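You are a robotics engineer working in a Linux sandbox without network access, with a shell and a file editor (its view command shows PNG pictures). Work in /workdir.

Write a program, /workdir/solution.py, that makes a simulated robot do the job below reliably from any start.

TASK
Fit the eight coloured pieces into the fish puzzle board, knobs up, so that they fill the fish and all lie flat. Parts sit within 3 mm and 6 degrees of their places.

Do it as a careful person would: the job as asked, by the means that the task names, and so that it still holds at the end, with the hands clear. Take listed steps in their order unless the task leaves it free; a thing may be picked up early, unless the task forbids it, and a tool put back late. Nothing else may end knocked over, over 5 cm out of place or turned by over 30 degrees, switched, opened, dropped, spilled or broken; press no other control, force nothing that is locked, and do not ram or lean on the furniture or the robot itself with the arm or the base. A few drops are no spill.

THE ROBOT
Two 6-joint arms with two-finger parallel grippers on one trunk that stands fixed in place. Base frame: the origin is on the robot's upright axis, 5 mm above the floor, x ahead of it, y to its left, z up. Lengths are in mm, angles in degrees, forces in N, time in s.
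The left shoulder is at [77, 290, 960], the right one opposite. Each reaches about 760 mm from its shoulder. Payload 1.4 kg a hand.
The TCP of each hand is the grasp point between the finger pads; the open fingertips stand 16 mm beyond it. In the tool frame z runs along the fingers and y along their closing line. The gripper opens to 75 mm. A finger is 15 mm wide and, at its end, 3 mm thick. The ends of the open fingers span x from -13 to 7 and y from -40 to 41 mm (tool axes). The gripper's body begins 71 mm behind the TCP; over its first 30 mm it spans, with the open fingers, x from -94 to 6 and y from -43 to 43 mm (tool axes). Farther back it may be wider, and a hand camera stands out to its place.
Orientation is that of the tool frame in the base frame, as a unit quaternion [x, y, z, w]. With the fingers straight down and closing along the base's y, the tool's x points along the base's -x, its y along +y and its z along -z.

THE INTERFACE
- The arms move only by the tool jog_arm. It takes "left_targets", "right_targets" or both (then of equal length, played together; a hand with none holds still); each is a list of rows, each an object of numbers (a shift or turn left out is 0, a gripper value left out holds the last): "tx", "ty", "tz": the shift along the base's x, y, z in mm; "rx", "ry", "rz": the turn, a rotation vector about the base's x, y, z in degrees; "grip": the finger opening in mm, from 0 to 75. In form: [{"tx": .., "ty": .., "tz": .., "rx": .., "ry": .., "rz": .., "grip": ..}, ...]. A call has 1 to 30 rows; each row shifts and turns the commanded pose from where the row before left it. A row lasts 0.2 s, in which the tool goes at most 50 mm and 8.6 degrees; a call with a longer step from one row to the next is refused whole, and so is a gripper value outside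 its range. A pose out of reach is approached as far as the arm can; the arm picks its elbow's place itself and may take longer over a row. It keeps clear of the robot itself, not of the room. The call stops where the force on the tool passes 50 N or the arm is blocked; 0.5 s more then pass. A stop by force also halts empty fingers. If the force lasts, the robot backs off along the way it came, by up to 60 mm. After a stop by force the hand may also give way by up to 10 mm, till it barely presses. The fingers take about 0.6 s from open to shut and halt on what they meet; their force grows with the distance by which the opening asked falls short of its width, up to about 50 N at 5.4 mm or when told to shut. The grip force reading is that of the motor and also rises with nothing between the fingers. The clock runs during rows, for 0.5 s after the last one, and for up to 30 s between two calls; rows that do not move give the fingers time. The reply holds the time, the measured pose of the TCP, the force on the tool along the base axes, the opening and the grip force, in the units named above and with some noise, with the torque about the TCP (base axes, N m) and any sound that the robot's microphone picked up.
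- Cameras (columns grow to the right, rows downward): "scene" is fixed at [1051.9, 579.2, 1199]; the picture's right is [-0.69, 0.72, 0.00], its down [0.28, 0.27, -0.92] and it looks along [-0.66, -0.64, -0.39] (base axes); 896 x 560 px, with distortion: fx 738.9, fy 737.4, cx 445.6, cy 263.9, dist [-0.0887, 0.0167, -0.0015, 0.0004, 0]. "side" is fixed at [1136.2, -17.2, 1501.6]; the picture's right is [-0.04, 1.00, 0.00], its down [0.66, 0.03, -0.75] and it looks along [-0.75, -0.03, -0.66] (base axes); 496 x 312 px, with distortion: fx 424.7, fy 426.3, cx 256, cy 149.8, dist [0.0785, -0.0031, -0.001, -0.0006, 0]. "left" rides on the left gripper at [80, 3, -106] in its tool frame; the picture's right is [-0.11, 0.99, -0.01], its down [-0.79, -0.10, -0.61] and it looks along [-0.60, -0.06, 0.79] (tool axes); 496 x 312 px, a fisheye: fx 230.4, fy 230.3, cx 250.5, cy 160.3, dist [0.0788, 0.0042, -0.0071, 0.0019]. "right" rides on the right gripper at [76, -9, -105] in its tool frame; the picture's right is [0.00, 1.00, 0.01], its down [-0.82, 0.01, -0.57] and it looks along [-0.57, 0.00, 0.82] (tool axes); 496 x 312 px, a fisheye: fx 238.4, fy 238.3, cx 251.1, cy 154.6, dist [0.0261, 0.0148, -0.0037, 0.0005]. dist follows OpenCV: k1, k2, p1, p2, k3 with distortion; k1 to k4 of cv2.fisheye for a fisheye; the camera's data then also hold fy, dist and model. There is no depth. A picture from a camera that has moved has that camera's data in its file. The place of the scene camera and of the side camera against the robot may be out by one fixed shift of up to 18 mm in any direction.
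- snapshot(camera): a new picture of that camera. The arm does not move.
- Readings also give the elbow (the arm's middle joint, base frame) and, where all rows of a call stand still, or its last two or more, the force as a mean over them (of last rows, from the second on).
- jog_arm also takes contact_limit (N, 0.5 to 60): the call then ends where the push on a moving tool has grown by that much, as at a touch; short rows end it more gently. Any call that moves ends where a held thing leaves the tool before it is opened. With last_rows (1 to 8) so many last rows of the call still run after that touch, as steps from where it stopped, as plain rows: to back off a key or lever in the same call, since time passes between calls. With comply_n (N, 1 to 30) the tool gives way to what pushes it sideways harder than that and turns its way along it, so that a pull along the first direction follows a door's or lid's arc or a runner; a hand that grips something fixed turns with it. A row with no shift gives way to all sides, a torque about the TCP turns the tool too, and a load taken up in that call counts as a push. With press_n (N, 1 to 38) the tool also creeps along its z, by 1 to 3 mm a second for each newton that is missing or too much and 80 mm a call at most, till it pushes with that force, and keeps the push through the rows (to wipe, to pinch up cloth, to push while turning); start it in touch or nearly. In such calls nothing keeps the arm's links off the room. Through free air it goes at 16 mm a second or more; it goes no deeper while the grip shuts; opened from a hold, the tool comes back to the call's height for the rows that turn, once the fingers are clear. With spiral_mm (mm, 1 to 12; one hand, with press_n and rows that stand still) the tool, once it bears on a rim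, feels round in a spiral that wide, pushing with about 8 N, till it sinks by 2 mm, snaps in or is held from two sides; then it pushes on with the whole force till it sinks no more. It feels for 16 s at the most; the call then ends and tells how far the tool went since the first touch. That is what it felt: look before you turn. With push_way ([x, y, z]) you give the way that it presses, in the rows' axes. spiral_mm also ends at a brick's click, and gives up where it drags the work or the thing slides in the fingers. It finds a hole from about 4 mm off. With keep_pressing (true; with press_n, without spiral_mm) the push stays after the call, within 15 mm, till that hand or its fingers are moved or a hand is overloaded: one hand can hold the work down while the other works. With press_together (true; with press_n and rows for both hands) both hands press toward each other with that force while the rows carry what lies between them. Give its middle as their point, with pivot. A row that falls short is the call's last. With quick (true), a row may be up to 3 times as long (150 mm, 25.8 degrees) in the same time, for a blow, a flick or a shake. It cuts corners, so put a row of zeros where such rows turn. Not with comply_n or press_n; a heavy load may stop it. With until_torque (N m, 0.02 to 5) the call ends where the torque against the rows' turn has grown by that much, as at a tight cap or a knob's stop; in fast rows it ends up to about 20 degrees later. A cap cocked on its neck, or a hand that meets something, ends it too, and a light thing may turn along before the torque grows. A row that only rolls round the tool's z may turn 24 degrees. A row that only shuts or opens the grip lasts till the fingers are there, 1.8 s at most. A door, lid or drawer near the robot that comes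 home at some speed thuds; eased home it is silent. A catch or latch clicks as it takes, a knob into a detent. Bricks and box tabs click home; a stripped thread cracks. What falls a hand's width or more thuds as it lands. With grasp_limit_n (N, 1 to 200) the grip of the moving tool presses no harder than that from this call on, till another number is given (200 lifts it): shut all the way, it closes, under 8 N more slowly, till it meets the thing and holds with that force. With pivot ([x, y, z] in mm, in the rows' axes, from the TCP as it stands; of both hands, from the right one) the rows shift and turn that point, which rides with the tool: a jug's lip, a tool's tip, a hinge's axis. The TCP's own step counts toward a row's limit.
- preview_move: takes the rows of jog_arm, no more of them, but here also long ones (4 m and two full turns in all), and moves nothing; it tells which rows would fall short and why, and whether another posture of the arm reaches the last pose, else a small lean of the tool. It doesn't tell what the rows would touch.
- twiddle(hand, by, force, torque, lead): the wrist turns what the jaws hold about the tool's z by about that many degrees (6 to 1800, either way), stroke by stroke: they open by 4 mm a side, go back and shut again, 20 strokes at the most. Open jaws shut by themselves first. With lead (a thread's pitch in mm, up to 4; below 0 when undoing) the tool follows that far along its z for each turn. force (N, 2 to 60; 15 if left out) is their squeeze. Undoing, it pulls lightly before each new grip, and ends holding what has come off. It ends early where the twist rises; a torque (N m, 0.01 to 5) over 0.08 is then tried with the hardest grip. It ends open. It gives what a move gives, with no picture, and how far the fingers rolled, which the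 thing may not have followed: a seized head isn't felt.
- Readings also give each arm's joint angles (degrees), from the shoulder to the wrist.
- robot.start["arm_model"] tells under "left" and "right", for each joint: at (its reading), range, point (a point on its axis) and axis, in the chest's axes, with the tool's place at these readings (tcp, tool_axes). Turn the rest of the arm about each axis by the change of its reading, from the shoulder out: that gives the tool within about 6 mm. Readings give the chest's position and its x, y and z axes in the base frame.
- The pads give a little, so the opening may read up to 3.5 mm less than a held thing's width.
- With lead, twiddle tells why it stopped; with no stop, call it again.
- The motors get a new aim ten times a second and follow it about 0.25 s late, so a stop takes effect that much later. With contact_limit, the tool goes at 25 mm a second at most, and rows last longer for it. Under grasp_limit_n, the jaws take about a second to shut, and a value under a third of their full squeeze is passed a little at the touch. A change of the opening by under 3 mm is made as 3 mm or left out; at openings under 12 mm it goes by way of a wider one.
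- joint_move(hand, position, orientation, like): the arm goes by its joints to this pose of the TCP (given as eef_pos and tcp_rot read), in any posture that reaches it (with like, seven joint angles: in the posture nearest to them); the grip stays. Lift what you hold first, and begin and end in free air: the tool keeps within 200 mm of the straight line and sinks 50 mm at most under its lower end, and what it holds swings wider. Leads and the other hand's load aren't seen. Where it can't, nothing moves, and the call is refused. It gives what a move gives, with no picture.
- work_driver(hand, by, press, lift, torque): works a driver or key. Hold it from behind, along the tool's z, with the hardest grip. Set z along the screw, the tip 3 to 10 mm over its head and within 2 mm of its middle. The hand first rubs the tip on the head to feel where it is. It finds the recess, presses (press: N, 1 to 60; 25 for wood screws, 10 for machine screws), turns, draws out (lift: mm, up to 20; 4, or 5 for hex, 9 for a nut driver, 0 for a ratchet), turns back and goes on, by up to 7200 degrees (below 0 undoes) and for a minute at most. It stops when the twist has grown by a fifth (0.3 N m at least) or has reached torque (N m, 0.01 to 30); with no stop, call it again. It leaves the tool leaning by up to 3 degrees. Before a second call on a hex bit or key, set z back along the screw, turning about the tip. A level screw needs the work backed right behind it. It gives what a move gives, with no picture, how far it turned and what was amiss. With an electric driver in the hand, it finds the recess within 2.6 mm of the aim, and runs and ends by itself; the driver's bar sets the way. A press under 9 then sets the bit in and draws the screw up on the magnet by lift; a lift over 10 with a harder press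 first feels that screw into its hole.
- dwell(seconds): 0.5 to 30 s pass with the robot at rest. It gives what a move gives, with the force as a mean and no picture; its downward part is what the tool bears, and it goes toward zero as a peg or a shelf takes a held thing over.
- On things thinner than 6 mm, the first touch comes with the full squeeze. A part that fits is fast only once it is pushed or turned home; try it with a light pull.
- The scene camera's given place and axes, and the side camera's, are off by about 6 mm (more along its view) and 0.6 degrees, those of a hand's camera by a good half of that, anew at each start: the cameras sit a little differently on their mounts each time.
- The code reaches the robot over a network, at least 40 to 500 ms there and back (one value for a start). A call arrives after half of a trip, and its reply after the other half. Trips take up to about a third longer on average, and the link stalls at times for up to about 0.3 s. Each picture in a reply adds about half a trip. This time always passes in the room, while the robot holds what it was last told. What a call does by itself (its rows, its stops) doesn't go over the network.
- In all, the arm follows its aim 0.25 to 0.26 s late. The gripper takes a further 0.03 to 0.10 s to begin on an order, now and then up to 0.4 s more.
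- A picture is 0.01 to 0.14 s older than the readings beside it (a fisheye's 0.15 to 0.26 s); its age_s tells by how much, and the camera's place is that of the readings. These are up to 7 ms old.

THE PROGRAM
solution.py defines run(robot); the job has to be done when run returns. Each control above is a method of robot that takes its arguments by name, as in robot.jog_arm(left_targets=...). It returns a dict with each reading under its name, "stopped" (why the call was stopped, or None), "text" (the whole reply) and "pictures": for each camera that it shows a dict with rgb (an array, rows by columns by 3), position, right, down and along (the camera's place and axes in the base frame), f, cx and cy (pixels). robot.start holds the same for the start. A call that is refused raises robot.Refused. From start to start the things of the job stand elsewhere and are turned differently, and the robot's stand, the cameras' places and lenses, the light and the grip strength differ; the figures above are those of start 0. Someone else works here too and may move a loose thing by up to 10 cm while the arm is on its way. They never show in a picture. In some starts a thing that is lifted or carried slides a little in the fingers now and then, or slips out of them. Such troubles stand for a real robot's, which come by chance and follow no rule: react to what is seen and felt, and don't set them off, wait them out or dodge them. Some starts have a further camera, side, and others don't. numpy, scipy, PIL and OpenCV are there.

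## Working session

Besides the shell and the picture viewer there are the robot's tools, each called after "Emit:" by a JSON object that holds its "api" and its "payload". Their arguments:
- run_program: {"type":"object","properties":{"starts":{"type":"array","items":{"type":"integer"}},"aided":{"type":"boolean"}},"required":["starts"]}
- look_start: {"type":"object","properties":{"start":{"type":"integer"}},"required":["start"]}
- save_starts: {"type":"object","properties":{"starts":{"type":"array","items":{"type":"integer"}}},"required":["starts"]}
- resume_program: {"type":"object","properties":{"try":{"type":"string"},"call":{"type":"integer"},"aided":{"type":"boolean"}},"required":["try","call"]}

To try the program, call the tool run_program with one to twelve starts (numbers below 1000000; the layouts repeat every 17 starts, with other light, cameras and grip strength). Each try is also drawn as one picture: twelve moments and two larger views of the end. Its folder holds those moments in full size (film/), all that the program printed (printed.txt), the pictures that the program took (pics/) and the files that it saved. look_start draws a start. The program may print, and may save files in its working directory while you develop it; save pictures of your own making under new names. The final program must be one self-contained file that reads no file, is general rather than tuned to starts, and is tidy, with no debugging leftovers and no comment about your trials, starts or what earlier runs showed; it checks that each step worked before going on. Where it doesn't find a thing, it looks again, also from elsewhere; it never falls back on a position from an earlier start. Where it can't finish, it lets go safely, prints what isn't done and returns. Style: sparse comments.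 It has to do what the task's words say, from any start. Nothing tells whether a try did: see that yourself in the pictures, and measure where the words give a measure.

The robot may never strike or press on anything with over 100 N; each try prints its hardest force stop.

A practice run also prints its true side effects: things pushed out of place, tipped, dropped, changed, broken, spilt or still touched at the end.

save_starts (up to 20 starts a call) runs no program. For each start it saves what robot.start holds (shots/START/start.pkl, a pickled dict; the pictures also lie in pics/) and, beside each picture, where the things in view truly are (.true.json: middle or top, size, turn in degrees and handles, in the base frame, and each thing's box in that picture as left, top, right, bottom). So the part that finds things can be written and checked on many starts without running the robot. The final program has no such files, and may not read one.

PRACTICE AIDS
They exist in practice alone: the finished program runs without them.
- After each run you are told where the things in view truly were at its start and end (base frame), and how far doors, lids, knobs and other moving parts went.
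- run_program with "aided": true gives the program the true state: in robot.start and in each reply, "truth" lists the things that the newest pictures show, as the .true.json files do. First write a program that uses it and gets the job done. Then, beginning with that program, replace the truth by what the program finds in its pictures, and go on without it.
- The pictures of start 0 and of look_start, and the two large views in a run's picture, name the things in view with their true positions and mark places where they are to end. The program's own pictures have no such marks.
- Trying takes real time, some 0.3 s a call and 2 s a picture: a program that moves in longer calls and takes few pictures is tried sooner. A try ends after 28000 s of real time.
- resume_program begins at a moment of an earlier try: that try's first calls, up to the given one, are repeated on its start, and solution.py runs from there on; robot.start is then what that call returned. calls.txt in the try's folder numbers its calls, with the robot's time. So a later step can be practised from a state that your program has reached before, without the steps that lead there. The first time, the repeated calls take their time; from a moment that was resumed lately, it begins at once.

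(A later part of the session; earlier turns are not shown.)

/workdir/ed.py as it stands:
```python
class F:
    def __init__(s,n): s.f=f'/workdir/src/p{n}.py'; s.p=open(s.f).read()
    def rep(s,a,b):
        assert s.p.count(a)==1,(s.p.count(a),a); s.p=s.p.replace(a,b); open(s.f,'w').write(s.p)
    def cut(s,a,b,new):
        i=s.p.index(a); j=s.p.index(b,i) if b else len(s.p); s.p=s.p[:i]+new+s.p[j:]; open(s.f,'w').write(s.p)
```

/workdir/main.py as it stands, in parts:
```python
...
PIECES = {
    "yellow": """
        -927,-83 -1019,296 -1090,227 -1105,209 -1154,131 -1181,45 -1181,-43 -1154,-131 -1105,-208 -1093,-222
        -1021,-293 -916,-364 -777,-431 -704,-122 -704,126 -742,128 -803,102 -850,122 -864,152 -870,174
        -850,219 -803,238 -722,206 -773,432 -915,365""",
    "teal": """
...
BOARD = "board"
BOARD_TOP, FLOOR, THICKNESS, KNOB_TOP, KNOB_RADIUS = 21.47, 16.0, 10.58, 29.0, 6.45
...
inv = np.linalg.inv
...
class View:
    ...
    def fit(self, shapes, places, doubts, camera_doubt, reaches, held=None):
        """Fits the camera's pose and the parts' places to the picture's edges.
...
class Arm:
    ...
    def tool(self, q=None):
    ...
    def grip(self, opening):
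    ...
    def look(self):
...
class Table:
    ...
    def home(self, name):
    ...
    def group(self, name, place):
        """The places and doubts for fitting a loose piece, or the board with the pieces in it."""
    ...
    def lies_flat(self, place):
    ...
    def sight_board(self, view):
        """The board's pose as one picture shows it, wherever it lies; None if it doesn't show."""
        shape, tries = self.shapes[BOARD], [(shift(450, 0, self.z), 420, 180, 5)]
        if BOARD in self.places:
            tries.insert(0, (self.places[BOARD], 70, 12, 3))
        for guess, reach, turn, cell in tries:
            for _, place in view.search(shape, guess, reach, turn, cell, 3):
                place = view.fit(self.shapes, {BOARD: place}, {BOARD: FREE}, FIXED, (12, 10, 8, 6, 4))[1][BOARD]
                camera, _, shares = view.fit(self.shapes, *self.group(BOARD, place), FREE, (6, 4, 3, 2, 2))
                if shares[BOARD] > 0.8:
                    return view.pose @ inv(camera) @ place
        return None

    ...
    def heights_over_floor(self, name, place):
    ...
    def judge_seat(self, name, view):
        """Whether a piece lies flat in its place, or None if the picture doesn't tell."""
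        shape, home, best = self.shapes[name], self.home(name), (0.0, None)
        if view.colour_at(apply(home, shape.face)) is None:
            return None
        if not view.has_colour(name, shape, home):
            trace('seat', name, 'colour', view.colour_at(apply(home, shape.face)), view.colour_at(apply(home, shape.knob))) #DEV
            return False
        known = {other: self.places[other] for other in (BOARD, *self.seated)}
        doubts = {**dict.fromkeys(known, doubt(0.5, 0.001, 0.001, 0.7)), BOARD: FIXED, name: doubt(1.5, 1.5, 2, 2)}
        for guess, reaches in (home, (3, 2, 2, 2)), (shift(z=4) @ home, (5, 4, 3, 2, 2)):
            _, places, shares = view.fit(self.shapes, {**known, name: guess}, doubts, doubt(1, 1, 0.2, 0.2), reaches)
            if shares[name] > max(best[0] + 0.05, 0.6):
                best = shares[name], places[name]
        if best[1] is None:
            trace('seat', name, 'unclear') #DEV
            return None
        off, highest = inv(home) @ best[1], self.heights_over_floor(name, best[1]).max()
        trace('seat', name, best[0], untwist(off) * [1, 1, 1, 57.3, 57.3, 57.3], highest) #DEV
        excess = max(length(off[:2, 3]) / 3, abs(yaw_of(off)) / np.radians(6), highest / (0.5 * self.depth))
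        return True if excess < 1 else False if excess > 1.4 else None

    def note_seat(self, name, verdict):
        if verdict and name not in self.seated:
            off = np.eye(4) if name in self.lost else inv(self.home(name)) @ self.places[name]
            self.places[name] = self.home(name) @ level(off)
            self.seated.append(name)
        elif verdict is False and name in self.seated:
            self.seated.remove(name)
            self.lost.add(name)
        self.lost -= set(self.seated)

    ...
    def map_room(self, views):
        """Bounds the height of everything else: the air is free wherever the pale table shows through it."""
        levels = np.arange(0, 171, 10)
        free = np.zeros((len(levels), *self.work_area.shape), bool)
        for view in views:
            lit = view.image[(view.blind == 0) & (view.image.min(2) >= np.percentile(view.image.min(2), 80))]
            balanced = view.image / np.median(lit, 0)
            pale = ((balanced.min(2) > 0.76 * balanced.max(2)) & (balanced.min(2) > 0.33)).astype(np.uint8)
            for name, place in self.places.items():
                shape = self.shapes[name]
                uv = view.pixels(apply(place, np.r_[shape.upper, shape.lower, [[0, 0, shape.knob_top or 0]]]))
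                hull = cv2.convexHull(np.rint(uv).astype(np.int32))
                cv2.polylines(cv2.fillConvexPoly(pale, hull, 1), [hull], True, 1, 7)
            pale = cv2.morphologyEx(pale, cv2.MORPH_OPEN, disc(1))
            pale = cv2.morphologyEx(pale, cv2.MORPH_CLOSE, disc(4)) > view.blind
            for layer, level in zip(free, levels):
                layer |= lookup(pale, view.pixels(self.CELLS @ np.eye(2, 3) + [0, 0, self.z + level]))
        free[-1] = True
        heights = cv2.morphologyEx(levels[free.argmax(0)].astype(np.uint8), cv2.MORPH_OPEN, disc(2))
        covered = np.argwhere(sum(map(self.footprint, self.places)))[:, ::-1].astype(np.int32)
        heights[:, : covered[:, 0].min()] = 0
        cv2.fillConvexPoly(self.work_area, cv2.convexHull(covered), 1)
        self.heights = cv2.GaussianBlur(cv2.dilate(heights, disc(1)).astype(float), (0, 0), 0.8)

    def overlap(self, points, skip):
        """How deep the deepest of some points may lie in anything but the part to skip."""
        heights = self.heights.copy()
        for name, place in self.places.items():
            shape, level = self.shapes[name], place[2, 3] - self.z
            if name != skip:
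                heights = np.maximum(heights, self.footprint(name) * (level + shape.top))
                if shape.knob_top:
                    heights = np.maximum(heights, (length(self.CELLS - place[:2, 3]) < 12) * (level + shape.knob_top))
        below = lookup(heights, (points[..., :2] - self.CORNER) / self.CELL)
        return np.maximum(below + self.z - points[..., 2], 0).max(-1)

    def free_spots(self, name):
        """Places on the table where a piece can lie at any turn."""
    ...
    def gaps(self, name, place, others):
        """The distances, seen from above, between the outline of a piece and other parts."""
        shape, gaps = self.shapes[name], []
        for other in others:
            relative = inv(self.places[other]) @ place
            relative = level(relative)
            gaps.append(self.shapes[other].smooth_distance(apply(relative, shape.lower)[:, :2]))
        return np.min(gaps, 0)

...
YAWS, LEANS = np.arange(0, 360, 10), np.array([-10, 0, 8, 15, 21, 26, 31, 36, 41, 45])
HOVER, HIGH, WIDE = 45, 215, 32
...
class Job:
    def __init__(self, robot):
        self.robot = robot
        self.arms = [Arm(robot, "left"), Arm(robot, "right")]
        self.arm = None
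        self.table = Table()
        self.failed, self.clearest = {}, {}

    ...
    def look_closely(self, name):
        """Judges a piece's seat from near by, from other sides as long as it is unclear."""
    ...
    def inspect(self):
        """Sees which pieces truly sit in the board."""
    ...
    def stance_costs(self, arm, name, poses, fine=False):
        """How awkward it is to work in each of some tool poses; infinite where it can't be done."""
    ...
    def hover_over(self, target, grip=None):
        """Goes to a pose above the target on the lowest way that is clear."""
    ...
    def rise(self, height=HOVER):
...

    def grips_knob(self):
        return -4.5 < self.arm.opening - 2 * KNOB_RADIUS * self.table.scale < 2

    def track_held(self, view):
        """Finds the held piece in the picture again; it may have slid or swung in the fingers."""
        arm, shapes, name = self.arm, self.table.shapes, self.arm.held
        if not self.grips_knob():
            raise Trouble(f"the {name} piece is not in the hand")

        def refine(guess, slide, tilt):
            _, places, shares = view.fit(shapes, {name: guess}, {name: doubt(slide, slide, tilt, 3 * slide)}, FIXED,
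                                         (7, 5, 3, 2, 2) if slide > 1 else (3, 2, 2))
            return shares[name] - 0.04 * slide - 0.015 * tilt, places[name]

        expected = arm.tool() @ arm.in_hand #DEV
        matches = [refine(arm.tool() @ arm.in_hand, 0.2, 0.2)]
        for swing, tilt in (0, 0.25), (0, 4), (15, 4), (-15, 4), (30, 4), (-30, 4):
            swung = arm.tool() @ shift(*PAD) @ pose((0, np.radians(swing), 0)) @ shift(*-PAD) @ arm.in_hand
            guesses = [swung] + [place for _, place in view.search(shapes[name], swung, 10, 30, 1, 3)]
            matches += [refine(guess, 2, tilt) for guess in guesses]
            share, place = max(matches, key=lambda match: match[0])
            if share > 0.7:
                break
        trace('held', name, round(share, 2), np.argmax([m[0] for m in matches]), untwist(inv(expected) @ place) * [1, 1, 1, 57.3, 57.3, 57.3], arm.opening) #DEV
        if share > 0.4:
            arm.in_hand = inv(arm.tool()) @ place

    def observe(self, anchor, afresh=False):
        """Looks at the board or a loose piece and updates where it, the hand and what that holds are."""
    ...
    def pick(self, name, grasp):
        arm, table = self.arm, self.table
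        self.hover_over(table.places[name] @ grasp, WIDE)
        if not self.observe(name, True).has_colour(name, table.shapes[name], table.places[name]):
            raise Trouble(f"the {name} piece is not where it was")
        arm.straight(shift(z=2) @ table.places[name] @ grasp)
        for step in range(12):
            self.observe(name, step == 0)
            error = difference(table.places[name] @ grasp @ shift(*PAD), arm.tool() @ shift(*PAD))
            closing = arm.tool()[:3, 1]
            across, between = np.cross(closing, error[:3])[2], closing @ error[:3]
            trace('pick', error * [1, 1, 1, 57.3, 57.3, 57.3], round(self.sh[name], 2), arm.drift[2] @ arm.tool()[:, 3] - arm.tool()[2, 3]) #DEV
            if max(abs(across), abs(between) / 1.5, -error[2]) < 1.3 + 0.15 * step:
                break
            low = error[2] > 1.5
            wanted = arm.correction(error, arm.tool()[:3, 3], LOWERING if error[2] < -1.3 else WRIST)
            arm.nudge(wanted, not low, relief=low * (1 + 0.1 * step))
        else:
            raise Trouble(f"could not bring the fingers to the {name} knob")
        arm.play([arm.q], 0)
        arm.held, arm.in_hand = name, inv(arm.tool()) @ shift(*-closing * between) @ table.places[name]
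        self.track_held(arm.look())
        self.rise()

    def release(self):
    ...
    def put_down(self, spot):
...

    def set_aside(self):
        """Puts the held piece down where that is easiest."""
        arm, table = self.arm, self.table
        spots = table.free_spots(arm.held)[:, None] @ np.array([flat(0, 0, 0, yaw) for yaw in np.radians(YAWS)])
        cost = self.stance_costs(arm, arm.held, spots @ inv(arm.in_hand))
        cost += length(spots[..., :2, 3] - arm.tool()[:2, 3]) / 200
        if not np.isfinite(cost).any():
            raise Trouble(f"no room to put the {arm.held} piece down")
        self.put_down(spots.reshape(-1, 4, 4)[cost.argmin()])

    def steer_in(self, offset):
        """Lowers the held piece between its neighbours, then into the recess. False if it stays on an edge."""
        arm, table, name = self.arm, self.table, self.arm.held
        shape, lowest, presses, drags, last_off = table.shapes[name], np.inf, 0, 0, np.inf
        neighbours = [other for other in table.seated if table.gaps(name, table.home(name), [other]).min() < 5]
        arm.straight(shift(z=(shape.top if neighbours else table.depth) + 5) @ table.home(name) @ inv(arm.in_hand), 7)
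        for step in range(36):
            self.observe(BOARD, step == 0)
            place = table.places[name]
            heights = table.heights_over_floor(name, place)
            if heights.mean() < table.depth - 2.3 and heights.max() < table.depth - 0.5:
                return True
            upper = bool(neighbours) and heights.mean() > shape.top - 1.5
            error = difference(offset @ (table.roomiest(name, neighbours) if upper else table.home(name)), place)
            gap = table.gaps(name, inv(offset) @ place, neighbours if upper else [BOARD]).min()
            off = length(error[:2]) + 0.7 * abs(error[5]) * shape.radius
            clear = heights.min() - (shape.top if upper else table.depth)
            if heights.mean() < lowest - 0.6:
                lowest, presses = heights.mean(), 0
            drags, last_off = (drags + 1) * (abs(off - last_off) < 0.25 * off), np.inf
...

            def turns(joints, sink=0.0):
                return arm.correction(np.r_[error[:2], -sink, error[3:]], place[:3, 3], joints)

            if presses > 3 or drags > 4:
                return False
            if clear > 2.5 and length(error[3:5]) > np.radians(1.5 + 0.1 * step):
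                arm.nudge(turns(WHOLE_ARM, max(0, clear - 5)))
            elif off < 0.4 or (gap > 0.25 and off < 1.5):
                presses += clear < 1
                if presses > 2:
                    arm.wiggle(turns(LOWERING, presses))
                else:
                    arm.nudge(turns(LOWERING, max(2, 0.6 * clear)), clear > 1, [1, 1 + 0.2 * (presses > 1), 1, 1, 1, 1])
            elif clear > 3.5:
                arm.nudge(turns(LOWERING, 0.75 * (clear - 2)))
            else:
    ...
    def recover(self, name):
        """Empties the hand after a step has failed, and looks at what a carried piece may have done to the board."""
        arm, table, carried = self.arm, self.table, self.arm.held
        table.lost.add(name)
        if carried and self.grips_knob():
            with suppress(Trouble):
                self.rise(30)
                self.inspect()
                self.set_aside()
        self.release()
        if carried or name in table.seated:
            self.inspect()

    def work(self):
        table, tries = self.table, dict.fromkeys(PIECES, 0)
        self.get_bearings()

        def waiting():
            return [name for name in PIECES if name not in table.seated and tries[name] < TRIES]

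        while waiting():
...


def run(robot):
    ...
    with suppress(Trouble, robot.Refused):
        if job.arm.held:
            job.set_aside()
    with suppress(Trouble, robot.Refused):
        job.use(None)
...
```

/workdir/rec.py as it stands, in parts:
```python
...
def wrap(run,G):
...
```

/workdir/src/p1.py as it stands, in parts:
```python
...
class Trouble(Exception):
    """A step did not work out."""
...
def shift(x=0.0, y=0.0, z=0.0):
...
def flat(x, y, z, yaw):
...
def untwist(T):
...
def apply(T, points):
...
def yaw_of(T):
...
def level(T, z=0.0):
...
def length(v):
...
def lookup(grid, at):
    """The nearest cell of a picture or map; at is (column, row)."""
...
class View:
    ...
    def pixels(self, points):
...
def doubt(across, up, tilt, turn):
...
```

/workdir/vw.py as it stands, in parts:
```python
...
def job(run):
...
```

```bash
cd /workdir && cat > e1.py <<'E'
from ed import F
f=F(4)
f.rep('''    def grips_knob(self):
        return -4.5 < self.arm.opening - 2 * KNOB_RADIUS * self.table.scale < 2

''','''    def carrying(self):
        return self.arm.held and self.arm.opening > 3

''')
f.rep('''        if not self.grips_knob():
            raise Trouble(f"the {name} piece is not in the hand")
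''','''        if not self.carrying():
            raise Trouble(f"the {name} piece has slipped out")
''')
f.rep("0.04 * slide - 0.015 * tilt","0.04 * slide - 0.025 * tilt")
f.rep('''            if share > 0.7:
                break
        trace('held\'''','''            if share > 0.68 or matches[0][0] > 0.55:
                break
        trace('held\'''')
f.rep('''@ table.places[name]
        self.track_held(arm.look())
        self.rise()
''','''@ table.places[name]
        if not -4.5 < arm.opening - 2 * table.shapes[name].knob_radius < 2:
            self.release()
            raise Trouble(f"the fingers missed the {name} knob")
        self.origin = table.places[name]
        self.track_held(arm.look())
        self.rise()
''')
f.rep('''        self.arm = None
        self.table''','''        self.arm = self.origin = None
        self.table''')
f.cut('    def set_aside(self):','    def steer_in','''    def set_aside(self, rank):
        """Puts the held piece down at the easiest free spot, or at the next easiest ones."""
        arm, table = self.arm, self.table
        spots = table.free_spots(arm.held)[:, None] @ np.array([flat(0, 0, 0, yaw) for yaw in np.radians(YAWS)])
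        if table.lies_flat(self.origin):
            spots = np.r_[spots, [[self.origin] * len(YAWS)]]
        cost = self.stance_costs(arm, arm.held, spots @ inv(arm.in_hand))
        cost += length(spots[..., :2, 3] - arm.tool()[:2, 3]) / 200
        if np.isfinite(cost).any(1).sum() <= rank:
            raise Trouble(f"no room to put the {arm.held} piece down")
        spot = cost.min(1).argsort()[rank]
        self.put_down(spots[spot, cost[spot].argmin()])

    def empty_hand(self):
        """Sets a held piece aside or, failing that, on what is below it, and lifts the hand clear."""
        arm, table = self.arm, self.table
        for rank in range(3):
            with suppress(Trouble):
                if self.carrying():
                    self.rise(25)
                    self.set_aside(rank)
        with suppress(Trouble):
            if self.carrying():
                underside = apply(arm.tool() @ arm.in_hand, table.shapes[arm.held].lower)
                self.rise(table.overlap(underside - [0, 0, 2 * HIGH], arm.held) - 2 * HIGH)
        self.release()

''')
f.rep('''            if heights.mean() < table.depth - 2.3 and heights.max() < table.depth - 0.5:
''','''            if heights.mean() < (table.depth - 2.3 if heights.max() < table.depth - 0.5 else 1.2):
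''')
f.rep("elif off < 0.4 or","elif off < 0.4 + 0.015 * step or")
f.cut('''        arm, table, carried = self.arm, self.table, self.arm.held''','    def work(self)','''        table, carried = self.table, self.arm.held
        self.empty_hand()
        if name not in table.seated:
            table.lost.add(name)
        if carried or name in table.seated:
            self.inspect()

''')
f.rep('''        if job.arm.held:
            job.set_aside()
''','''        if job.arm.held:
            job.empty_hand()
''')
f=F(3)
f.rep('''            for layer, level in zip(free, levels):
                layer |= lookup(pale, view.pixels(self.CELLS @ np.eye(2, 3) + [0, 0, self.z + level]))''','''            for layer, height in zip(free, levels):
                layer |= lookup(pale, view.pixels(self.CELLS @ np.eye(2, 3) + [0, 0, self.z + height]))''')
f.rep('''            shape, level = self.shapes[name], place[2, 3] - self.z''','''            shape, base = self.shapes[name], place[2, 3] - self.z''')
f.rep("(level + shape.top)","(base + shape.top)")
f.rep("(level + shape.knob_top)","(base + shape.knob_top)")
f.rep('''            relative = inv(self.places[other]) @ place
            relative = level(relative)
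''','''            relative = level(inv(self.places[other]) @ place)
''')
f.rep("if shares[BOARD] > 0.8:","if shares[BOARD] > (0.74 if self.seated else 0.8):")
f.cut('''        known = {other: self.places[other] for other in (BOARD, *self.seated)}''','    def note_seat','''
        def match(guess, spread, reach):
            places, doubts = self.group(BOARD, self.places[BOARD])
            places[name], doubts[name] = guess, spread
            _, places, shares = view.fit(self.shapes, places, doubts, doubt(1, 1, 0.2, 0.2), (reach, 3, 2, 2))
            return shares[name], places[name]

        flat_share, flat_place = match(home, doubt(1.5, 0.001, 0.001, 2), 3)
        share, place = max((match(shift(z=z) @ home, doubt(1.5, 1.5, 2, 2), 3 + z // 2) for z in (0, 4)), key=rating)
        off, highest = inv(home) @ flat_place, self.heights_over_floor(name, place).max()
        trace('seat', name, round(flat_share, 2), untwist(off)[[0, 1, 5]] * [1, 1, 57.3], round(share, 2), untwist(inv(home) @ place) * [1, 1, 1, 57.3, 57.3, 57.3], highest) #DEV
        in_place = length(off[:2, 3]) < 2 and abs(yaw_of(off)) < np.radians(3)
        if flat_share > 0.65 and in_place and (highest < 0.5 * self.depth or share < flat_share + 0.05):
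            return True
        return False if share > max(flat_share + 0.15, 0.6) and highest > 0.7 * self.depth else None

''')
f.rep('''        shape, home, best = self.shapes[name], self.home(name), (0.0, None)''','''        shape, home = self.shapes[name], self.home(name)''')
E
python e1.py && grep -n "lambda match\|lambda f:\|lambda option\|rating" src/*.py; cat build.py; cat rec.py; cat t21.py
```

```text
src/p1.py:239:        """Likely poses of a part within reach (mm) and turn (degrees) of a guess, with their ratings."""
src/p1.py:252:            _, rating, _, at = cv2.minMaxLoc(cv2.matchTemplate(edges, template, cv2.TM_CCORR))
src/p1.py:253:            found.append((rating, guess @ flat(*(np.array(at) - span) * cell, 0, yaw)))
src/p1.py:255:        for rating, place in sorted(found, key=lambda f: -f[0]):
src/p1.py:258:                best.append((rating, place))
src/p3.py:112:        for _, place in sorted(found, key=lambda match: -match[0])[:12]:
src/p3.py:153:        share, place = max((match(shift(z=z) @ home, doubt(1.5, 1.5, 2, 2), 3 + z // 2) for z in (0, 4)), key=rating)
src/p4.py:116:            best = max(matches, key=lambda match: match[0])
src/p4.py:208:        cost, *leg = min(options, key=lambda option: option[0])
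src/p4.py:248:            share, place = max(matches, key=lambda match: match[0])
import sys,glob,re
src=''.join(open(f).read() for f in sorted(glob.glob('/workdir/src/p*.py')))
open('/workdir/main.py','w').write(src)
if len(sys.argv)>1 and sys.argv[1]=='final':
    open('/workdir/solution.py','w').write(''.join(l for l in src.splitlines(True) if '#DEV' not in l))
elif len(sys.argv)>1 and sys.argv[1]=='dev':
    open('/workdir/solution.py','w').write(src+'''
import sys; sys.path.append('/workdir')
import rec
run=rec.wrap(run,globals())
''')
import pickle,time,cv2,traceback,numpy as np
np.set_printoptions(suppress=True,precision=2,linewidth=220)
cv2.setNumThreads(1)
class Rec:
    def __init__(s,robot):
        s._r=robot; s.start=robot.start; s.Refused=robot.Refused; s.f=open('calls.pkl','wb'); s.n=0; pickle.dump(('start',{},robot.start),s.f); s.clock=0
    def __getattr__(s,name):
        def call(**kw):
            s.n+=1
            try: r=getattr(s._r,name)(**kw)
            except s.Refused as e: pickle.dump((name,kw,'REFUSED '+str(e)),s.f); raise
            s.clock=r.get('clock',s.clock); s.last=r if 'clock' in r and 'left_force' in r else s.__dict__.get('last')
            pickle.dump((name,kw,r),s.f); s.f.flush(); return r
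        return call
def wrap(run,G):
    def go(robot):
        R=Rec(robot); f=open('trace.txt','w'); fv=open('views.pkl','wb'); t0=time.time()
        G['trace']=lambda *a: print(f'[{R.n}]',*a,file=f,flush=True)
        G['keep']=lambda **k: (pickle.dump(dict(n=R.n,**k),fv),fv.flush())
        try: run(R)
        except Exception: traceback.print_exc(file=f); print(traceback.format_exc()[-700:])
        finally: f.close(); print('calls',R.n,'clock',R.clock,'real',round(time.time()-t0),'cpu',round(time.process_time()))
    return go
def load(p):
    out=[]
    with open(p,'rb') as f:
        while True:
            try: out.append(pickle.load(f))
            except Exception: return out
class Replay:
    class Refused(Exception): pass
    def __init__(s,run): s.C=load(f'/workdir/runs/{run}/calls.pkl'); s.start=s.C[0][2]; s.n=0
    def __getattr__(s,name):
        def call(**kw):
            s.n+=1; c=s.C[s.n]; assert c[0]==name,(s.n,c[0],name); return c[2]
        return call
def truth(run):
    import json,glob
    i=int(run.split('start')[1])%17; T={}
    for f in glob.glob(f'/workdir/shots/{i}/pics/*.true.json')+glob.glob(f'/workdir/shots/{i+17}/pics/*.true.json'):
        t=json.load(open(f)); t=t if isinstance(t,list) else t['things']
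        for x in t: T['board' if 'board' in x['name'] else x['name'].replace(' puzzle piece','')]=x
    return T
from vw import *
import pickle,sys
out=[]
for run in runs(*sys.argv[1:]):
    C,D=load(run)
    if len(C)<10: continue
    J=job(run); t=J.table
    for d in D:
        if d['kind']=='view' and BOARD in d['places'] and not d['held'] and d['n']<1000 and d['shares'][BOARD]>.6:
            v=mkview(C,d); t.places=dict(d['places']); t.seated=[k for k in d['places'] if k!=BOARD]
            for name in t.seated[-3:]:
                home=t.home(name)
                if v.colour_at(apply(home,t.shapes[name].face)) is None: continue
                known,doubts=t.group(BOARD,t.places[BOARD]); r=[]
                for g,db,re in (home,doubt(1.5,.001,.001,2),(3,2,2,2)),(home,doubt(1.5,1.5,2,2),(3,2,2,2)),(shift(z=4)@home,doubt(1.5,1.5,2,2),(5,4,3,2,2)):
                    _,p,s=v.fit(t.shapes,{**known,name:g},{**doubts,name:db},doubt(1,1,.2,.2),re); off=inv(home)@p[name]
                    h=t.heights_over_floor(name,p[name]); r+=[s[name],length(off[:2,3]),np.degrees(yaw_of(off)),h.max(),h.mean(),t.gaps(name,p[name],[BOARD]).min()]
                out.append((run,d['n'],name,name==t.seated[-1],v.has_colour(name,t.shapes[name],home),r))
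pickle.dump(out,open('my/seat.pkl','wb'))
np.set_printoptions(suppress=True,precision=2,linewidth=200)
R=np.array([o[-1] for o in out]); print(len(R),[o[:3] for o in out if not o[4]])
for k,x in ('flat share',R[:,0]),('free-flat',np.maximum(R[:,6],R[:,12])-R[:,0]),('xy',R[:,1]),('yaw',abs(R[:,2])),('gap',R[:,5]),('hi',R[:,9]),('free gap',R[:,11]): print(k,np.percentile(x,[0,1,5,50,95,99,100]))
```

```bash
cd /workdir && cat > e2.py <<'E'
from ed import F
f=F(0); f.rep("from contextlib import suppress\n","from contextlib import suppress\nfrom operator import itemgetter\n")
f=F(1); f.rep("inv = np.linalg.inv\n","inv = np.linalg.inv\nscore = itemgetter(0)\n"); f.rep("key=lambda f: -f[0])","key=score, reverse=True)")
f=F(3); f.rep("key=lambda match: -match[0])","key=score, reverse=True)"); f.rep("key=rating","key=score")
f=F(4); f.rep("best = max(matches, key=lambda match: match[0])","best = max(matches, key=score)"); f.rep("key=lambda option: option[0]","key=score"); f.rep("key=lambda match: match[0]","key=score")
E
python e2.py
cat > inj.py <<'E'
import numpy as np
def inject(G):
    Job=G['Job']; globals().update({k:G[k] for k in ('shift','flat','inv','BOARD','PIECES')})
    init,insert,pick=Job.__init__,Job.insert,Job.pick
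    def __init__(s,robot):
        init(s,robot); s.rng=np.random.default_rng(int(abs(robot.start['left_eef_pos'][0]*1000+robot.start['right_eef_pos'][1]*10)))
        s.faults=dict(zip(PIECES,s.rng.permutation(['rim','rim','rim','lift','board',None,None,None])))
    def drop(s):
        a=s.arm; a.grip(22); a.grip(0)
    def pick2(s,name,grasp):
        pick(s,name,grasp)
        if s.faults[name]=='lift': s.faults[name]=None; G['trace']('INJECT lift',name); drop(s)
    class Stop(Exception): pass
    def insert2(s):
        arm,table,name=s.arm,s.table,s.arm.held; f=s.faults[name]; s.faults[name]=None
        if f=='board':
            s.hover_over(shift(*s.rng.uniform(-40,40,2))@table.home(name)@inv(arm.in_hand)); G['trace']('INJECT board',name); drop(s)
        if f!='rim': return insert(s)
        s.hover_over(table.home(name)@inv(arm.in_hand)); s.observe(BOARD,True)
        a=s.rng.uniform(0,7); r=s.rng.uniform(1.5,4)
        nudge=arm.nudge
        def n2(wanted,free=True,boost=1.,relief=0.):
            if not free and isinstance(boost,list) and boost[1]>1: raise Stop
            nudge(wanted,free,boost,relief)
        arm.nudge=n2
        try: s.steer_in(shift(r*np.cos(a),r*np.sin(a)))
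        except Stop: pass
        finally: del arm.nudge
        G['trace']('INJECT rim',name,r)
        s.release(); table.note_seat(name,True)
        if not table.judge_seat(name,s.observe(BOARD,True)): table.note_seat(name,s.look_closely(name))
    Job.__init__,Job.insert,Job.pick=__init__,insert2,pick2
E
cat >> build.py <<'E'
elif len(sys.argv)>1 and sys.argv[1]=='inj':
    open('/workdir/solution.py','w').write(src+'''
import sys; sys.path.append('/workdir')
import rec,inj
inj.inject(globals())
run=rec.wrap(run,globals())
''')
E
python build.py dev; cat smoke.py
```

```text
# replays a run, then goes on with a dummy robot to shake out exceptions
import sys,rec,main,random,time
from main import *
class R(rec.Replay):
    live=True
    def __getattr__(s,name):
        def call(**kw):
            s.n+=1
            if s.live and s.n<len(s.C) and s.C[s.n][0]==name and list(kw)==list(s.C[s.n][1]): return s.C[s.n][2]
            if s.live: s.live=False; s.end=min(s.n,len(s.C)); print('dummy from',s.n)
            if s.n>s.end+int(sys.argv[2]): raise s.Refused('end')
            c=[c for c in s.C[1:s.end] if (c[0]=='snapshot')==(name=='snapshot') and (name!='snapshot' or c[1]==kw)]
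            return c[-1][2]
        return call
r=R(sys.argv[1]); main.trace=lambda *a: (not r.live or len(sys.argv)>3) and a[0] not in('sight','seat','ins','pick','held') and print(r.n,*a); main.keep=lambda **k:None
main.run(r)
```

```bash
cd /workdir && python build.py dev && (python -m pyflakes main.py 2>/dev/null | grep -v "trace\|keep" | head); timeout 560 python smoke.py 020_start9 60 2>&1 | tail -25 | cut -c1-200
```

```text
  File "/workdir/main.py", line 1340, in run
    job.work()
    ~~~~~~~~^^
  File "/workdir/main.py", line 1318, in work
    self.get_bearings()
    ~~~~~~~~~~~~~~~~~^^
  File "/workdir/main.py", line 956, in get_bearings
    self.use(arm)
    ~~~~~~~~^^^^^
  File "/workdir/main.py", line 908, in use
    arm.settle_aim()
    ~~~~~~~~~~~~~~^^
  File "/workdir/main.py", line 504, in settle_aim
    self.read(self.robot.joint_move(
              ~~~~~~~~~~~~~~~~~~~~~^
        hand=self.hand, position=self.command[:3, 3].tolist(),
        ^^^^^^^^^^^^^^^^^^^^^^^^^^^^^^^^^^^^^^^^^^^^^^^^^^^^^^
        orientation=Rotation.from_matrix(self.command[:3, :3]).as_quat().tolist(),
        ^^^^^^^^^^^^^^^^^^^^^^^^^^^^^^^^^^^^^^^^^^^^^^^^^^^^^^^^^^^^^^^^^^^^^^^^^^
        like=np.insert(np.degrees(self.aim), 2, 0).tolist()))
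        ^^^^^^^^^^^^^^^^^^^^^^^^^^^^^^^^^^^^^^^^^^^^^^^^^^^^
  File "/workdir/smoke.py", line 13, in call
    return c[-1][2]
           ~^^^^
IndexError: list index out of range
```

Emit:
{"api": "run_program", "payload": {"starts": [3,5,11,12,13,14], "aided": true}}

```text
start 3: the program ran to its end; ended at 875 s after 640 calls; force stops 0; side effects: none; picture: runs/025_start3/film.png
truly, at the start (base frame, mm): fish puzzle board middle [526.0, -156.0, 754.0], turned -95.0 degrees; yellow puzzle piece middle [568.0, 72.0, 757.0], turned -159.0 degrees; teal puzzle piece middle [371.0, -87.0, 757.0], turned 58.0 degrees; white puzzle piece middle [572.0, -445.0, 757.0], turned 123.0 degrees; orange puzzle piece middle [448.0, 226.0, 757.0], turned -74.0 degrees; blue puzzle piece middle [416.0, -462.0, 757.0], turned -110.0 degrees; red puzzle piece middle [416.0, -359.0, 757.0], turned 76.0 degrees; green puzzle piece middle [606.0, -345.0, 757.0], turned 13.0 degrees; purple puzzle piece middle [468.0, 82.0, 757.0], turned 118.0 degrees; flat table carton first short flap middle [658.0, 150.0, 808.0], turned to -0.0 degrees (shut 0.0, open 110.0); flat table carton back long flap middle [644.0, 221.0, 813.0], turned to -0.0 degrees (shut 0.0, open 110.0)
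truly, at the end (base frame, mm): fish puzzle board middle [526.0, -156.0, 754.0], turned -95.0 degrees; yellow puzzle piece middle [534.0, -59.0, 774.0], turned -95.0 degrees; teal puzzle piece middle [557.0, -106.0, 774.0], turned -95.0 degrees; white puzzle piece middle [513.0, -107.0, 774.0], turned -94.0 degrees; orange puzzle piece middle [527.0, -151.0, 774.0], turned -95.0 degrees; blue puzzle piece middle [523.0, -197.0, 774.0], turned -95.0 degrees; red puzzle piece middle [519.0, -246.0, 774.0], turned -95.0 degrees; green puzzle piece middle [584.0, -155.0, 774.0], turned -95.0 degrees; purple puzzle piece middle [468.0, -153.0, 774.0], turned -94.0 degrees; tall table carton back long flap middle [680.0, 434.0, 880.0], turned to -0.0 degrees (shut 0.0, open 110.0); tall table carton first short flap middle [687.0, 384.0, 876.0], turned to -0.0 degrees (shut 0.0, open 110.0)
truly, parts that move: flat table carton first short flap turns from 0 (shut) to 110 (open) degrees: -0 at the start, -0 to -0 on the way, -0 at the end; flat table carton back long flap turns from 0 (shut) to 110 (open) degrees: -0 at the start, -0 to -0 on the way, -0 at the end; flat table carton front long flap turns from 0 (shut) to 110 (open) degrees: -0 at the start, -0 to -0 on the way, -0 at the end; tall table carton first short flap turns from 0 (shut) to 110 (open) degrees: -0 at the start, -0 to -0 on the way, -0 at the end; tall table carton back long flap turns from 0 (shut) to 110 (open) degrees: -0 at the start, -0 to -0 on the way, -0 at the end; tall table carton front long flap turns from 0 (shut) to 110 (open) degrees: -0 at the start, -0 to -0 on the way, -0 at the end; flat table carton second short flap turns from 0 (shut) to 110 (open) degrees: -0 at the start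, -0 to -0 on the way, -0 at the end
All eight pieces sit flat in the board.
calls 640 clock 875.0 real 842 cpu 64

start 5: the program ran to its end; ended at 1152 s after 708 calls; force stops 0; side effects: none; picture: runs/025_start5/film.png
truly, at the start (base frame, mm): fish puzzle board middle [497.0, -62.0, 761.0], turned 173.0 degrees; yellow puzzle piece middle [549.0, -408.0, 765.0], turned -1.0 degrees; teal puzzle piece middle [419.0, 135.0, 765.0], turned 21.0 degrees; white puzzle piece middle [550.0, 397.0, 765.0], turned -54.0 degrees; orange puzzle piece middle [379.0, -301.0, 765.0], turned -124.0 degrees; blue puzzle piece middle [448.0, -409.0, 765.0], turned -106.0 degrees; red puzzle piece middle [569.0, 87.0, 765.0], turned 106.0 degrees; green puzzle piece middle [530.0, -264.0, 765.0], turned 177.0 degrees; purple puzzle piece middle [426.0, 280.0, 765.0], turned 28.0 degrees; flat table carton first short flap middle [670.0, 175.0, 815.0], turned to -0.0 degrees (shut 0.0, open 110.0); flat table carton back long flap middle [665.0, 245.0, 819.0], turned to -0.0 degrees (shut 0.0, open 110.0)
truly, at the end (base frame, mm): fish puzzle board middle [497.0, -62.0, 761.0], turned 173.0 degrees; yellow puzzle piece middle [590.0, -73.0, 781.0], turned 173.0 degrees; teal puzzle piece middle [545.0, -94.0, 781.0], turned 173.0 degrees; white puzzle piece middle [545.0, -50.0, 781.0], turned 173.0 degrees; orange puzzle piece middle [502.0, -62.0, 781.0], turned 174.0 degrees; blue puzzle piece middle [459.0, -57.0, 781.0], turned 173.0 degrees; red puzzle piece middle [412.0, -51.0, 781.0], turned 173.0 degrees; green puzzle piece middle [496.0, -118.0, 781.0], turned 172.0 degrees; purple puzzle piece middle [501.0, -6.0, 781.0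], turned 174.0 degrees
truly, parts that move: flat table carton first short flap turns from 0 (shut) to 110 (open) degrees: -0 at the start, -0 to -0 on the way, -0 at the end; flat table carton back long flap turns from 0 (shut) to 110 (open) degrees: -0 at the start, -0 to -0 on the way, -0 at the end; flat table carton front long flap turns from 0 (shut) to 110 (open) degrees: -0 at the start, -0 to -0 on the way, -0 at the end; flat table carton second short flap turns from 0 (shut) to 110 (open) degrees: -0 at the start, -0 to -0 on the way, -0 at the end; tall table carton back long flap turns from 0 (shut) to 110 (open) degrees: -0 at the start, -0 to -0 on the way, -0 at the end; tall table carton first short flap turns from 0 (shut) to 110 (open) degrees: -0 at the start, -0 to -0 on the way, -0 at the end; tall table carton second short flap turns from 0 (shut) to 110 (open) degrees: -0 at the start, -0 to -0 on the way, -0 at the end; tall table carton front long flap turns from 0 (shut) to 110 (open) degrees: -0 at the start, -0 to -0 on the way, -0 at the end
All eight pieces sit flat in the board.
calls 708 clock 1152.1 real 1267 cpu 64

start 11: the program ran to its end; ended at 1525 s after 1022 calls; force stops 1, the hardest at 50 N; side effects: none; picture: runs/025_start11/film.png
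truly, at the start (base frame, mm): fish puzzle board middle [469.0, -118.0, 769.0], turned 4.0 degrees; yellow puzzle piece middle [521.0, -393.0, 773.0], turned 48.0 degrees; teal puzzle piece middle [377.0, 178.0, 773.0], turned 173.0 degrees; white puzzle piece middle [418.0, -409.0, 773.0], turned -39.0 degrees; orange puzzle piece middle [389.0, 38.0, 773.0], turned 108.0 degrees; blue puzzle piece middle [540.0, -307.0, 773.0], turned -91.0 degrees; red puzzle piece middle [368.0, -312.0, 773.0], turned 75.0 degrees; green puzzle piece middle [590.0, 59.0, 773.0], turned -40.0 degrees; purple puzzle piece middle [422.0, 432.0, 773.0], turned 8.0 degrees; flat table carton first short flap middle [617.0, 211.0, 822.0], turned to -0.0 degrees (shut 0.0, open 110.0); flat table carton back long flap middle [607.0, 280.0, 827.0], turned to -0.0 degrees (shut 0.0, open 110.0); flat table carton front long flap middle [654.0, 271.0, 827.0], turned to -0.0 degrees (shut 0.0, open 110.0); flat table carton middle [630.0, 276.0, 790.0], turned 78.0 degrees; flat table carton second short flap middle [644.0, 340.0, 822.0], turned to -0.0 degrees (shut 0.0, open 110.0)
truly, at the end (base frame, mm): fish puzzle board middle [482.0, -102.0, 769.0], turned -1.0 degrees; yellow puzzle piece middle [393.0, -100.0, 788.0], turned -1.0 degrees; teal puzzle piece middle [434.0, -75.0, 788.0], turned -2.0 degrees; white puzzle piece middle [438.0, -117.0, 788.0], turned -1.0 degrees; orange puzzle piece middle [479.0, -102.0, 788.0], turned -1.0 degrees; blue puzzle piece middle [521.0, -103.0, 788.0], turned -1.0 degrees; red puzzle piece middle [566.0, -104.0, 788.0], turned -1.0 degrees; green puzzle piece middle [479.0, -47.0, 788.0], turned -1.0 degrees; purple puzzle piece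 middle [484.0, -155.0, 788.0], turned -2.0 degrees; flat table carton back long flap middle [607.0, 280.0, 827.0], turned to -0.0 degrees (shut 0.0, open 110.0); tall table carton first short flap middle [650.0, 493.0, 907.0], turned to -0.0 degrees (shut 0.0, open 110.0); flat table carton second short flap middle [644.0, 340.0, 822.0], turned to -0.0 degrees (shut 0.0, open 110.0); flat table carton first short flap middle [617.0, 211.0, 822.0], turned to -0.0 degrees (shut 0.0, open 110.0); tall table carton back long flap middle [676.0, 544.0, 912.0], turned to -0.0 degrees (shut 0.0, open 110.0); flat table carton middle [630.0, 276.0, 790.0], turned 78.0 degrees; flat table carton front long flap middle [654.0, 271.0, 827.0], turned to -0.0 degrees (shut 0.0, open 110.0)
truly, parts that move: flat table carton first short flap turns from 0 (shut) to 110 (open) degrees: -0 at the start, -0 to -0 on the way, -0 at the end; flat table carton back long flap turns from 0 (shut) to 110 (open) degrees: -0 at the start, -0 to -0 on the way, -0 at the end; flat table carton front long flap turns from 0 (shut) to 110 (open) degrees: -0 at the start, -0 to -0 on the way, -0 at the end; flat table carton second short flap turns from 0 (shut) to 110 (open) degrees: -0 at the start, -0 to -0 on the way, -0 at the end; tall table carton first short flap turns from 0 (shut) to 110 (open) degrees: -0 at the start, -0 to -0 on the way, -0 at the end; tall table carton back long flap turns from 0 (shut) to 110 (open) degrees: -0 at the start, -0 to -0 on the way, -0 at the end; tall table carton front long flap turns from 0 (shut) to 110 (open) degrees: -0 at the start, -0 to -0 on the way, -0 at the end
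Trying again: the left arm stopped: stopped in row 1 (left hand): the force on the tool passed its limit at 50 N (the readings are from after the stop); the commanded pose is now the measured one.
Trying again: lost sight of the teal piece.
Trying again: the teal piece does not go in.
All eight pieces sit flat in the board.
calls 1022 clock 1525.0 real 1931 cpu 103

start 12: the program ran to its end; ended at 1107 s after 841 calls; force stops 0; side effects: none; picture: runs/025_start12/film.png
truly, at the start (base frame, mm): fish puzzle board middle [527.0, -152.0, 759.0], turned -85.0 degrees; yellow puzzle piece middle [380.0, 198.0, 762.0], turned 128.0 degrees; teal puzzle piece middle [420.0, -351.0, 762.0], turned 82.0 degrees; white puzzle piece middle [506.0, 276.0, 762.0], turned 24.0 degrees; orange puzzle piece middle [355.0, 47.0, 762.0], turned 13.0 degrees; blue puzzle piece middle [556.0, -356.0, 762.0], turned 76.0 degrees; red puzzle piece middle [456.0, 94.0, 762.0], turned 33.0 degrees; green puzzle piece middle [390.0, -135.0, 762.0], turned -105.0 degrees; purple puzzle piece middle [459.0, -463.0, 762.0], turned -166.0 degrees; flat table carton first short flap middle [633.0, 159.0, 814.0], turned to -0.0 degrees (shut 0.0, open 110.0); flat table carton back long flap middle [615.0, 228.0, 818.0], turned to -0.0 degrees (shut 0.0, open 110.0)
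truly, at the end (base frame, mm): fish puzzle board middle [527.0, -152.0, 759.0], turned -85.0 degrees; yellow puzzle piece middle [519.0, -64.0, 777.0], turned -86.0 degrees; teal puzzle piece middle [547.0, -102.0, 777.0], turned -85.0 degrees; white puzzle piece middle [507.0, -109.0, 777.0], turned -86.0 degrees; orange puzzle piece middle [526.0, -147.0, 777.0], turned -84.0 degrees; blue puzzle piece middle [530.0, -188.0, 777.0], turned -84.0 degrees; red puzzle piece middle [535.0, -232.0, 777.0], turned -84.0 degrees; green puzzle piece middle [579.0, -141.0, 777.0], turned -85.0 degrees; purple puzzle piece middle [476.0, -158.0, 777.0], turned -84.0 degrees; flat table carton back long flap middle [615.0, 228.0, 818.0], turned to -0.0 degrees (shut 0.0, open 110.0); flat table carton second short flap middle [646.0, 293.0, 814.0], turned to -0.0 degrees (shut 0.0, open 110.0); tall table carton back long flap middle [698.0, 420.0, 891.0], turned to -0.0 degrees (shut 0.0, open 110.0)
truly, parts that move: flat table carton first short flap turns from 0 (shut) to 110 (open) degrees: -0 at the start, -0 to -0 on the way, -0 at the end; flat table carton back long flap turns from 0 (shut) to 110 (open) degrees: -0 at the start, -0 to -0 on the way, -0 at the end; flat table carton front long flap turns from 0 (shut) to 110 (open) degrees: -0 at the start, -0 to -0 on the way, -0 at the end; flat table carton second short flap turns from 0 (shut) to 110 (open) degrees: -0 at the start, -0 to -0 on the way, -0 at the end; tall table carton back long flap turns from 0 (shut) to 110 (open) degrees: -0 at the start, -0 to -0 on the way, -0 at the end; tall table carton first short flap turns from 0 (shut) to 110 (open) degrees: -0 at the start, -0 to -0 on the way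, -0 at the end; tall table carton front long flap turns from 0 (shut) to 110 (open) degrees: -0 at the start, -0 to -0 on the way, -0 at the end; tall table carton second short flap turns from 0 (shut) to 110 (open) degrees: -0 at the start, -0 to -0 on the way, -0 at the end
Trying again: the teal piece does not go in.
All eight pieces sit flat in the board.
calls 841 clock 1107.2 real 1174 cpu 66

start 13: the program ran to its end; ended at 717 s after 475 calls; force stops 0; side effects: none; picture: runs/025_start13/film.png
truly, at the start (base frame, mm): fish puzzle board middle [437.0, -128.0, 766.0], turned -81.0 degrees; yellow puzzle piece middle [269.0, -149.0, 770.0], turned -58.0 degrees; teal puzzle piece middle [404.0, 302.0, 770.0], turned -47.0 degrees; white puzzle piece middle [292.0, -450.0, 770.0], turned 15.0 degrees; orange puzzle piece middle [330.0, 106.0, 770.0], turned 73.0 degrees; blue puzzle piece middle [483.0, -359.0, 770.0], turned -129.0 degrees; red puzzle piece middle [274.0, 289.0, 770.0], turned 74.0 degrees; green puzzle piece middle [386.0, 168.0, 770.0], turned 2.0 degrees; purple puzzle piece middle [331.0, -358.0, 770.0], turned -59.0 degrees; flat table carton first short flap middle [526.0, 170.0, 822.0], turned to -0.0 degrees (shut 0.0, open 110.0); flat table carton back long flap middle [511.0, 243.0, 826.0], turned to -0.0 degrees (shut 0.0, open 110.0); flat table carton front long flap middle [562.0, 236.0, 826.0], turned to -0.0 degrees (shut 0.0, open 110.0); flat table carton middle [536.0, 240.0, 787.0], turned 82.0 degrees; flat table carton second short flap middle [547.0, 309.0, 822.0], turned to -0.0 degrees (shut 0.0, open 110.0); dark red pen middle [603.0, 242.0, 760.0], turned 82.0 degrees
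truly, at the end (base frame, mm): fish puzzle board middle [437.0, -128.0, 766.0], turned -81.0 degrees; yellow puzzle piece middle [422.0, -28.0, 787.0], turned -81.0 degrees; teal puzzle piece middle [458.0, -69.0, 787.0], turned -81.0 degrees; white puzzle piece middle [412.0, -81.0, 787.0], turned -81.0 degrees; orange puzzle piece middle [437.0, -123.0, 787.0], turned -81.0 degrees; blue puzzle piece middle [444.0, -170.0, 787.0], turned -81.0 degrees; red puzzle piece middle [451.0, -220.0, 787.0], turned -81.0 degrees; green puzzle piece middle [497.0, -112.0, 787.0], turned -81.0 degrees; purple puzzle piece middle [379.0, -139.0, 787.0], turned -81.0 degrees; tall table carton back long flap middle [571.0, 508.0, 909.0], turned to -0.0 degrees (shut 0.0, open 110.0); flat table carton back long flap middle [511.0, 243.0, 826.0], turned to -0.0 degrees (shut 0.0, open 110.0); flat table carton second short flap middle [547.0, 309.0, 822.0], turned to -0.0 degrees (shut 0.0, open 110.0); tall table carton first short flap middle [611.0, 467.0, 904.0], turned to -0.0 degrees (shut 0.0, open 110.0); flat table carton front long flap middle [562.0, 236.0, 826.0], turned to -0.0 degrees (shut 0.0, open 110.0); flat table carton middle [536.0, 240.0, 787.0], turned 82.0 degrees; flat table carton first short flap middle [526.0, 170.0, 822.0], turned to -0.0 degrees (shut 0.0, open 110.0)
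truly, parts that move: flat table carton first short flap turns from 0 (shut) to 110 (open) degrees: -0 at the start, -0 to -0 on the way, -0 at the end; flat table carton back long flap turns from 0 (shut) to 110 (open) degrees: -0 at the start, -0 to -0 on the way, -0 at the end; flat table carton front long flap turns from 0 (shut) to 110 (open) degrees: -0 at the start, -0 to -0 on the way, -0 at the end; flat table carton second short flap turns from 0 (shut) to 110 (open) degrees: -0 at the start, -0 to -0 on the way, -0 at the end; tall table carton back long flap turns from 0 (shut) to 110 (open) degrees: -0 at the start, -0 to -0 on the way, -0 at the end; tall table carton first short flap turns from 0 (shut) to 110 (open) degrees: -0 at the start, -0 to -0 on the way, -0 at the end; tall table carton front long flap turns from 0 (shut) to 110 (open) degrees: -0 at the start, -0 to -0 on the way, -0 at the end; tall table carton second short flap turns from 0 (shut) to 110 (open) degrees: -0 at the start, -0 to -0 on the way, -0 at the end
Trying again: the right arm stopped: stopped in row 9 (right hand): the held thing left the tool; the commanded pose is now the measured one.
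All eight pieces sit flat in the board.
calls 475 clock 717.2 real 634 cpu 53

start 14: the program ran to its end; ended at 766 s after 523 calls; force stops 0; side effects: none; picture: runs/025_start14/film.png
truly, at the start (base frame, mm): fish puzzle board middle [354.0, -141.0, 770.0], turned 7.0 degrees; yellow puzzle piece middle [310.0, 173.0, 774.0], turned 73.0 degrees; teal puzzle piece middle [417.0, 366.0, 774.0], turned 161.0 degrees; white puzzle piece middle [303.0, -307.0, 774.0], turned 44.0 degrees; orange puzzle piece middle [439.0, -295.0, 774.0], turned -108.0 degrees; blue puzzle piece middle [416.0, -393.0, 774.0], turned 133.0 degrees; red puzzle piece middle [285.0, -399.0, 774.0], turned 95.0 degrees; green puzzle piece middle [426.0, 64.0, 774.0], turned 76.0 degrees; purple puzzle piece middle [312.0, 282.0, 774.0], turned -145.0 degrees; flat table carton first short flap middle [525.0, 184.0, 826.0], turned to -0.0 degrees (shut 0.0, open 110.0); flat table carton back long flap middle [516.0, 258.0, 831.0], turned to -0.0 degrees (shut 0.0, open 110.0); flat table carton front long flap middle [566.0, 246.0, 831.0], turned to -0.0 degrees (shut 0.0, open 110.0); flat table carton middle [541.0, 252.0, 791.0], turned 77.0 degrees; carving wrapped in paper middle [648.0, -178.0, 773.0], turned 173.0 degrees; flat table carton second short flap middle [557.0, 320.0, 826.0], turned to -0.0 degrees (shut 0.0, open 110.0); dark red pen middle [610.0, 248.0, 765.0], turned 77.0 degrees
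truly, at the end (base frame, mm): fish puzzle board middle [354.0, -141.0, 770.0], turned 7.0 degrees; yellow puzzle piece middle [255.0, -153.0, 791.0], turned 7.0 degrees; teal puzzle piece middle [296.0, -119.0, 791.0], turned 7.0 degrees; white puzzle piece middle [307.0, -165.0, 791.0], turned 6.0 degrees; orange puzzle piece middle [348.0, -142.0, 791.0], turned 7.0 degrees; blue puzzle piece middle [396.0, -136.0, 791.0], turned 7.0 degrees; red puzzle piece middle [446.0, -130.0, 791.0], turned 7.0 degrees; green puzzle piece middle [341.0, -82.0, 791.0], turned 7.0 degrees; purple puzzle piece middle [363.0, -200.0, 791.0], turned 7.0 degrees; flat table carton back long flap middle [516.0, 258.0, 831.0], turned to -0.0 degrees (shut 0.0, open 110.0); tall table carton first short flap middle [590.0, 494.0, 895.0], turned to -0.0 degrees (shut 0.0, open 110.0); flat table carton second short flap middle [557.0, 320.0, 826.0], turned to -0.0 degrees (shut 0.0, open 110.0); flat table carton front long flap middle [566.0, 246.0, 831.0], turned to -0.0 degrees (shut 0.0, open 110.0); flat table carton middle [541.0, 252.0, 791.0], turned 77.0 degrees; tall table carton back long flap middle [618.0, 538.0, 900.0], turned to -0.0 degrees (shut 0.0, open 110.0); flat table carton first short flap middle [525.0, 184.0, 826.0], turned to -0.0 degrees (shut 0.0, open 110.0)
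truly, parts that move: flat table carton first short flap turns from 0 (shut) to 110 (open) degrees: -0 at the start, -0 to -0 on the way, -0 at the end; flat table carton back long flap turns from 0 (shut) to 110 (open) degrees: -0 at the start, -0 to -0 on the way, -0 at the end; flat table carton front long flap turns from 0 (shut) to 110 (open) degrees: -0 at the start, -0 to -0 on the way, -0 at the end; flat table carton second short flap turns from 0 (shut) to 110 (open) degrees: -0 at the start, -0 to -0 on the way, -0 at the end; tall table carton first short flap turns from 0 (shut) to 110 (open) degrees: -0 at the start, -0 to -0 on the way, -0 at the end; tall table carton back long flap turns from 0 (shut) to 110 (open) degrees: -0 at the start, -0 to -0 on the way, -0 at the end; tall table carton front long flap turns from 0 (shut) to 110 (open) degrees: -0 at the start, -0 to -0 on the way, -0 at the end; tall table carton second short flap turns from 0 (shut) to 110 (open) degrees: -0 at the start, -0 to -0 on the way, -0 at the end
Trying again: lost sight of the yellow piece.
All eight pieces sit flat in the board.
calls 523 clock 766.0 real 725 cpu 70
```

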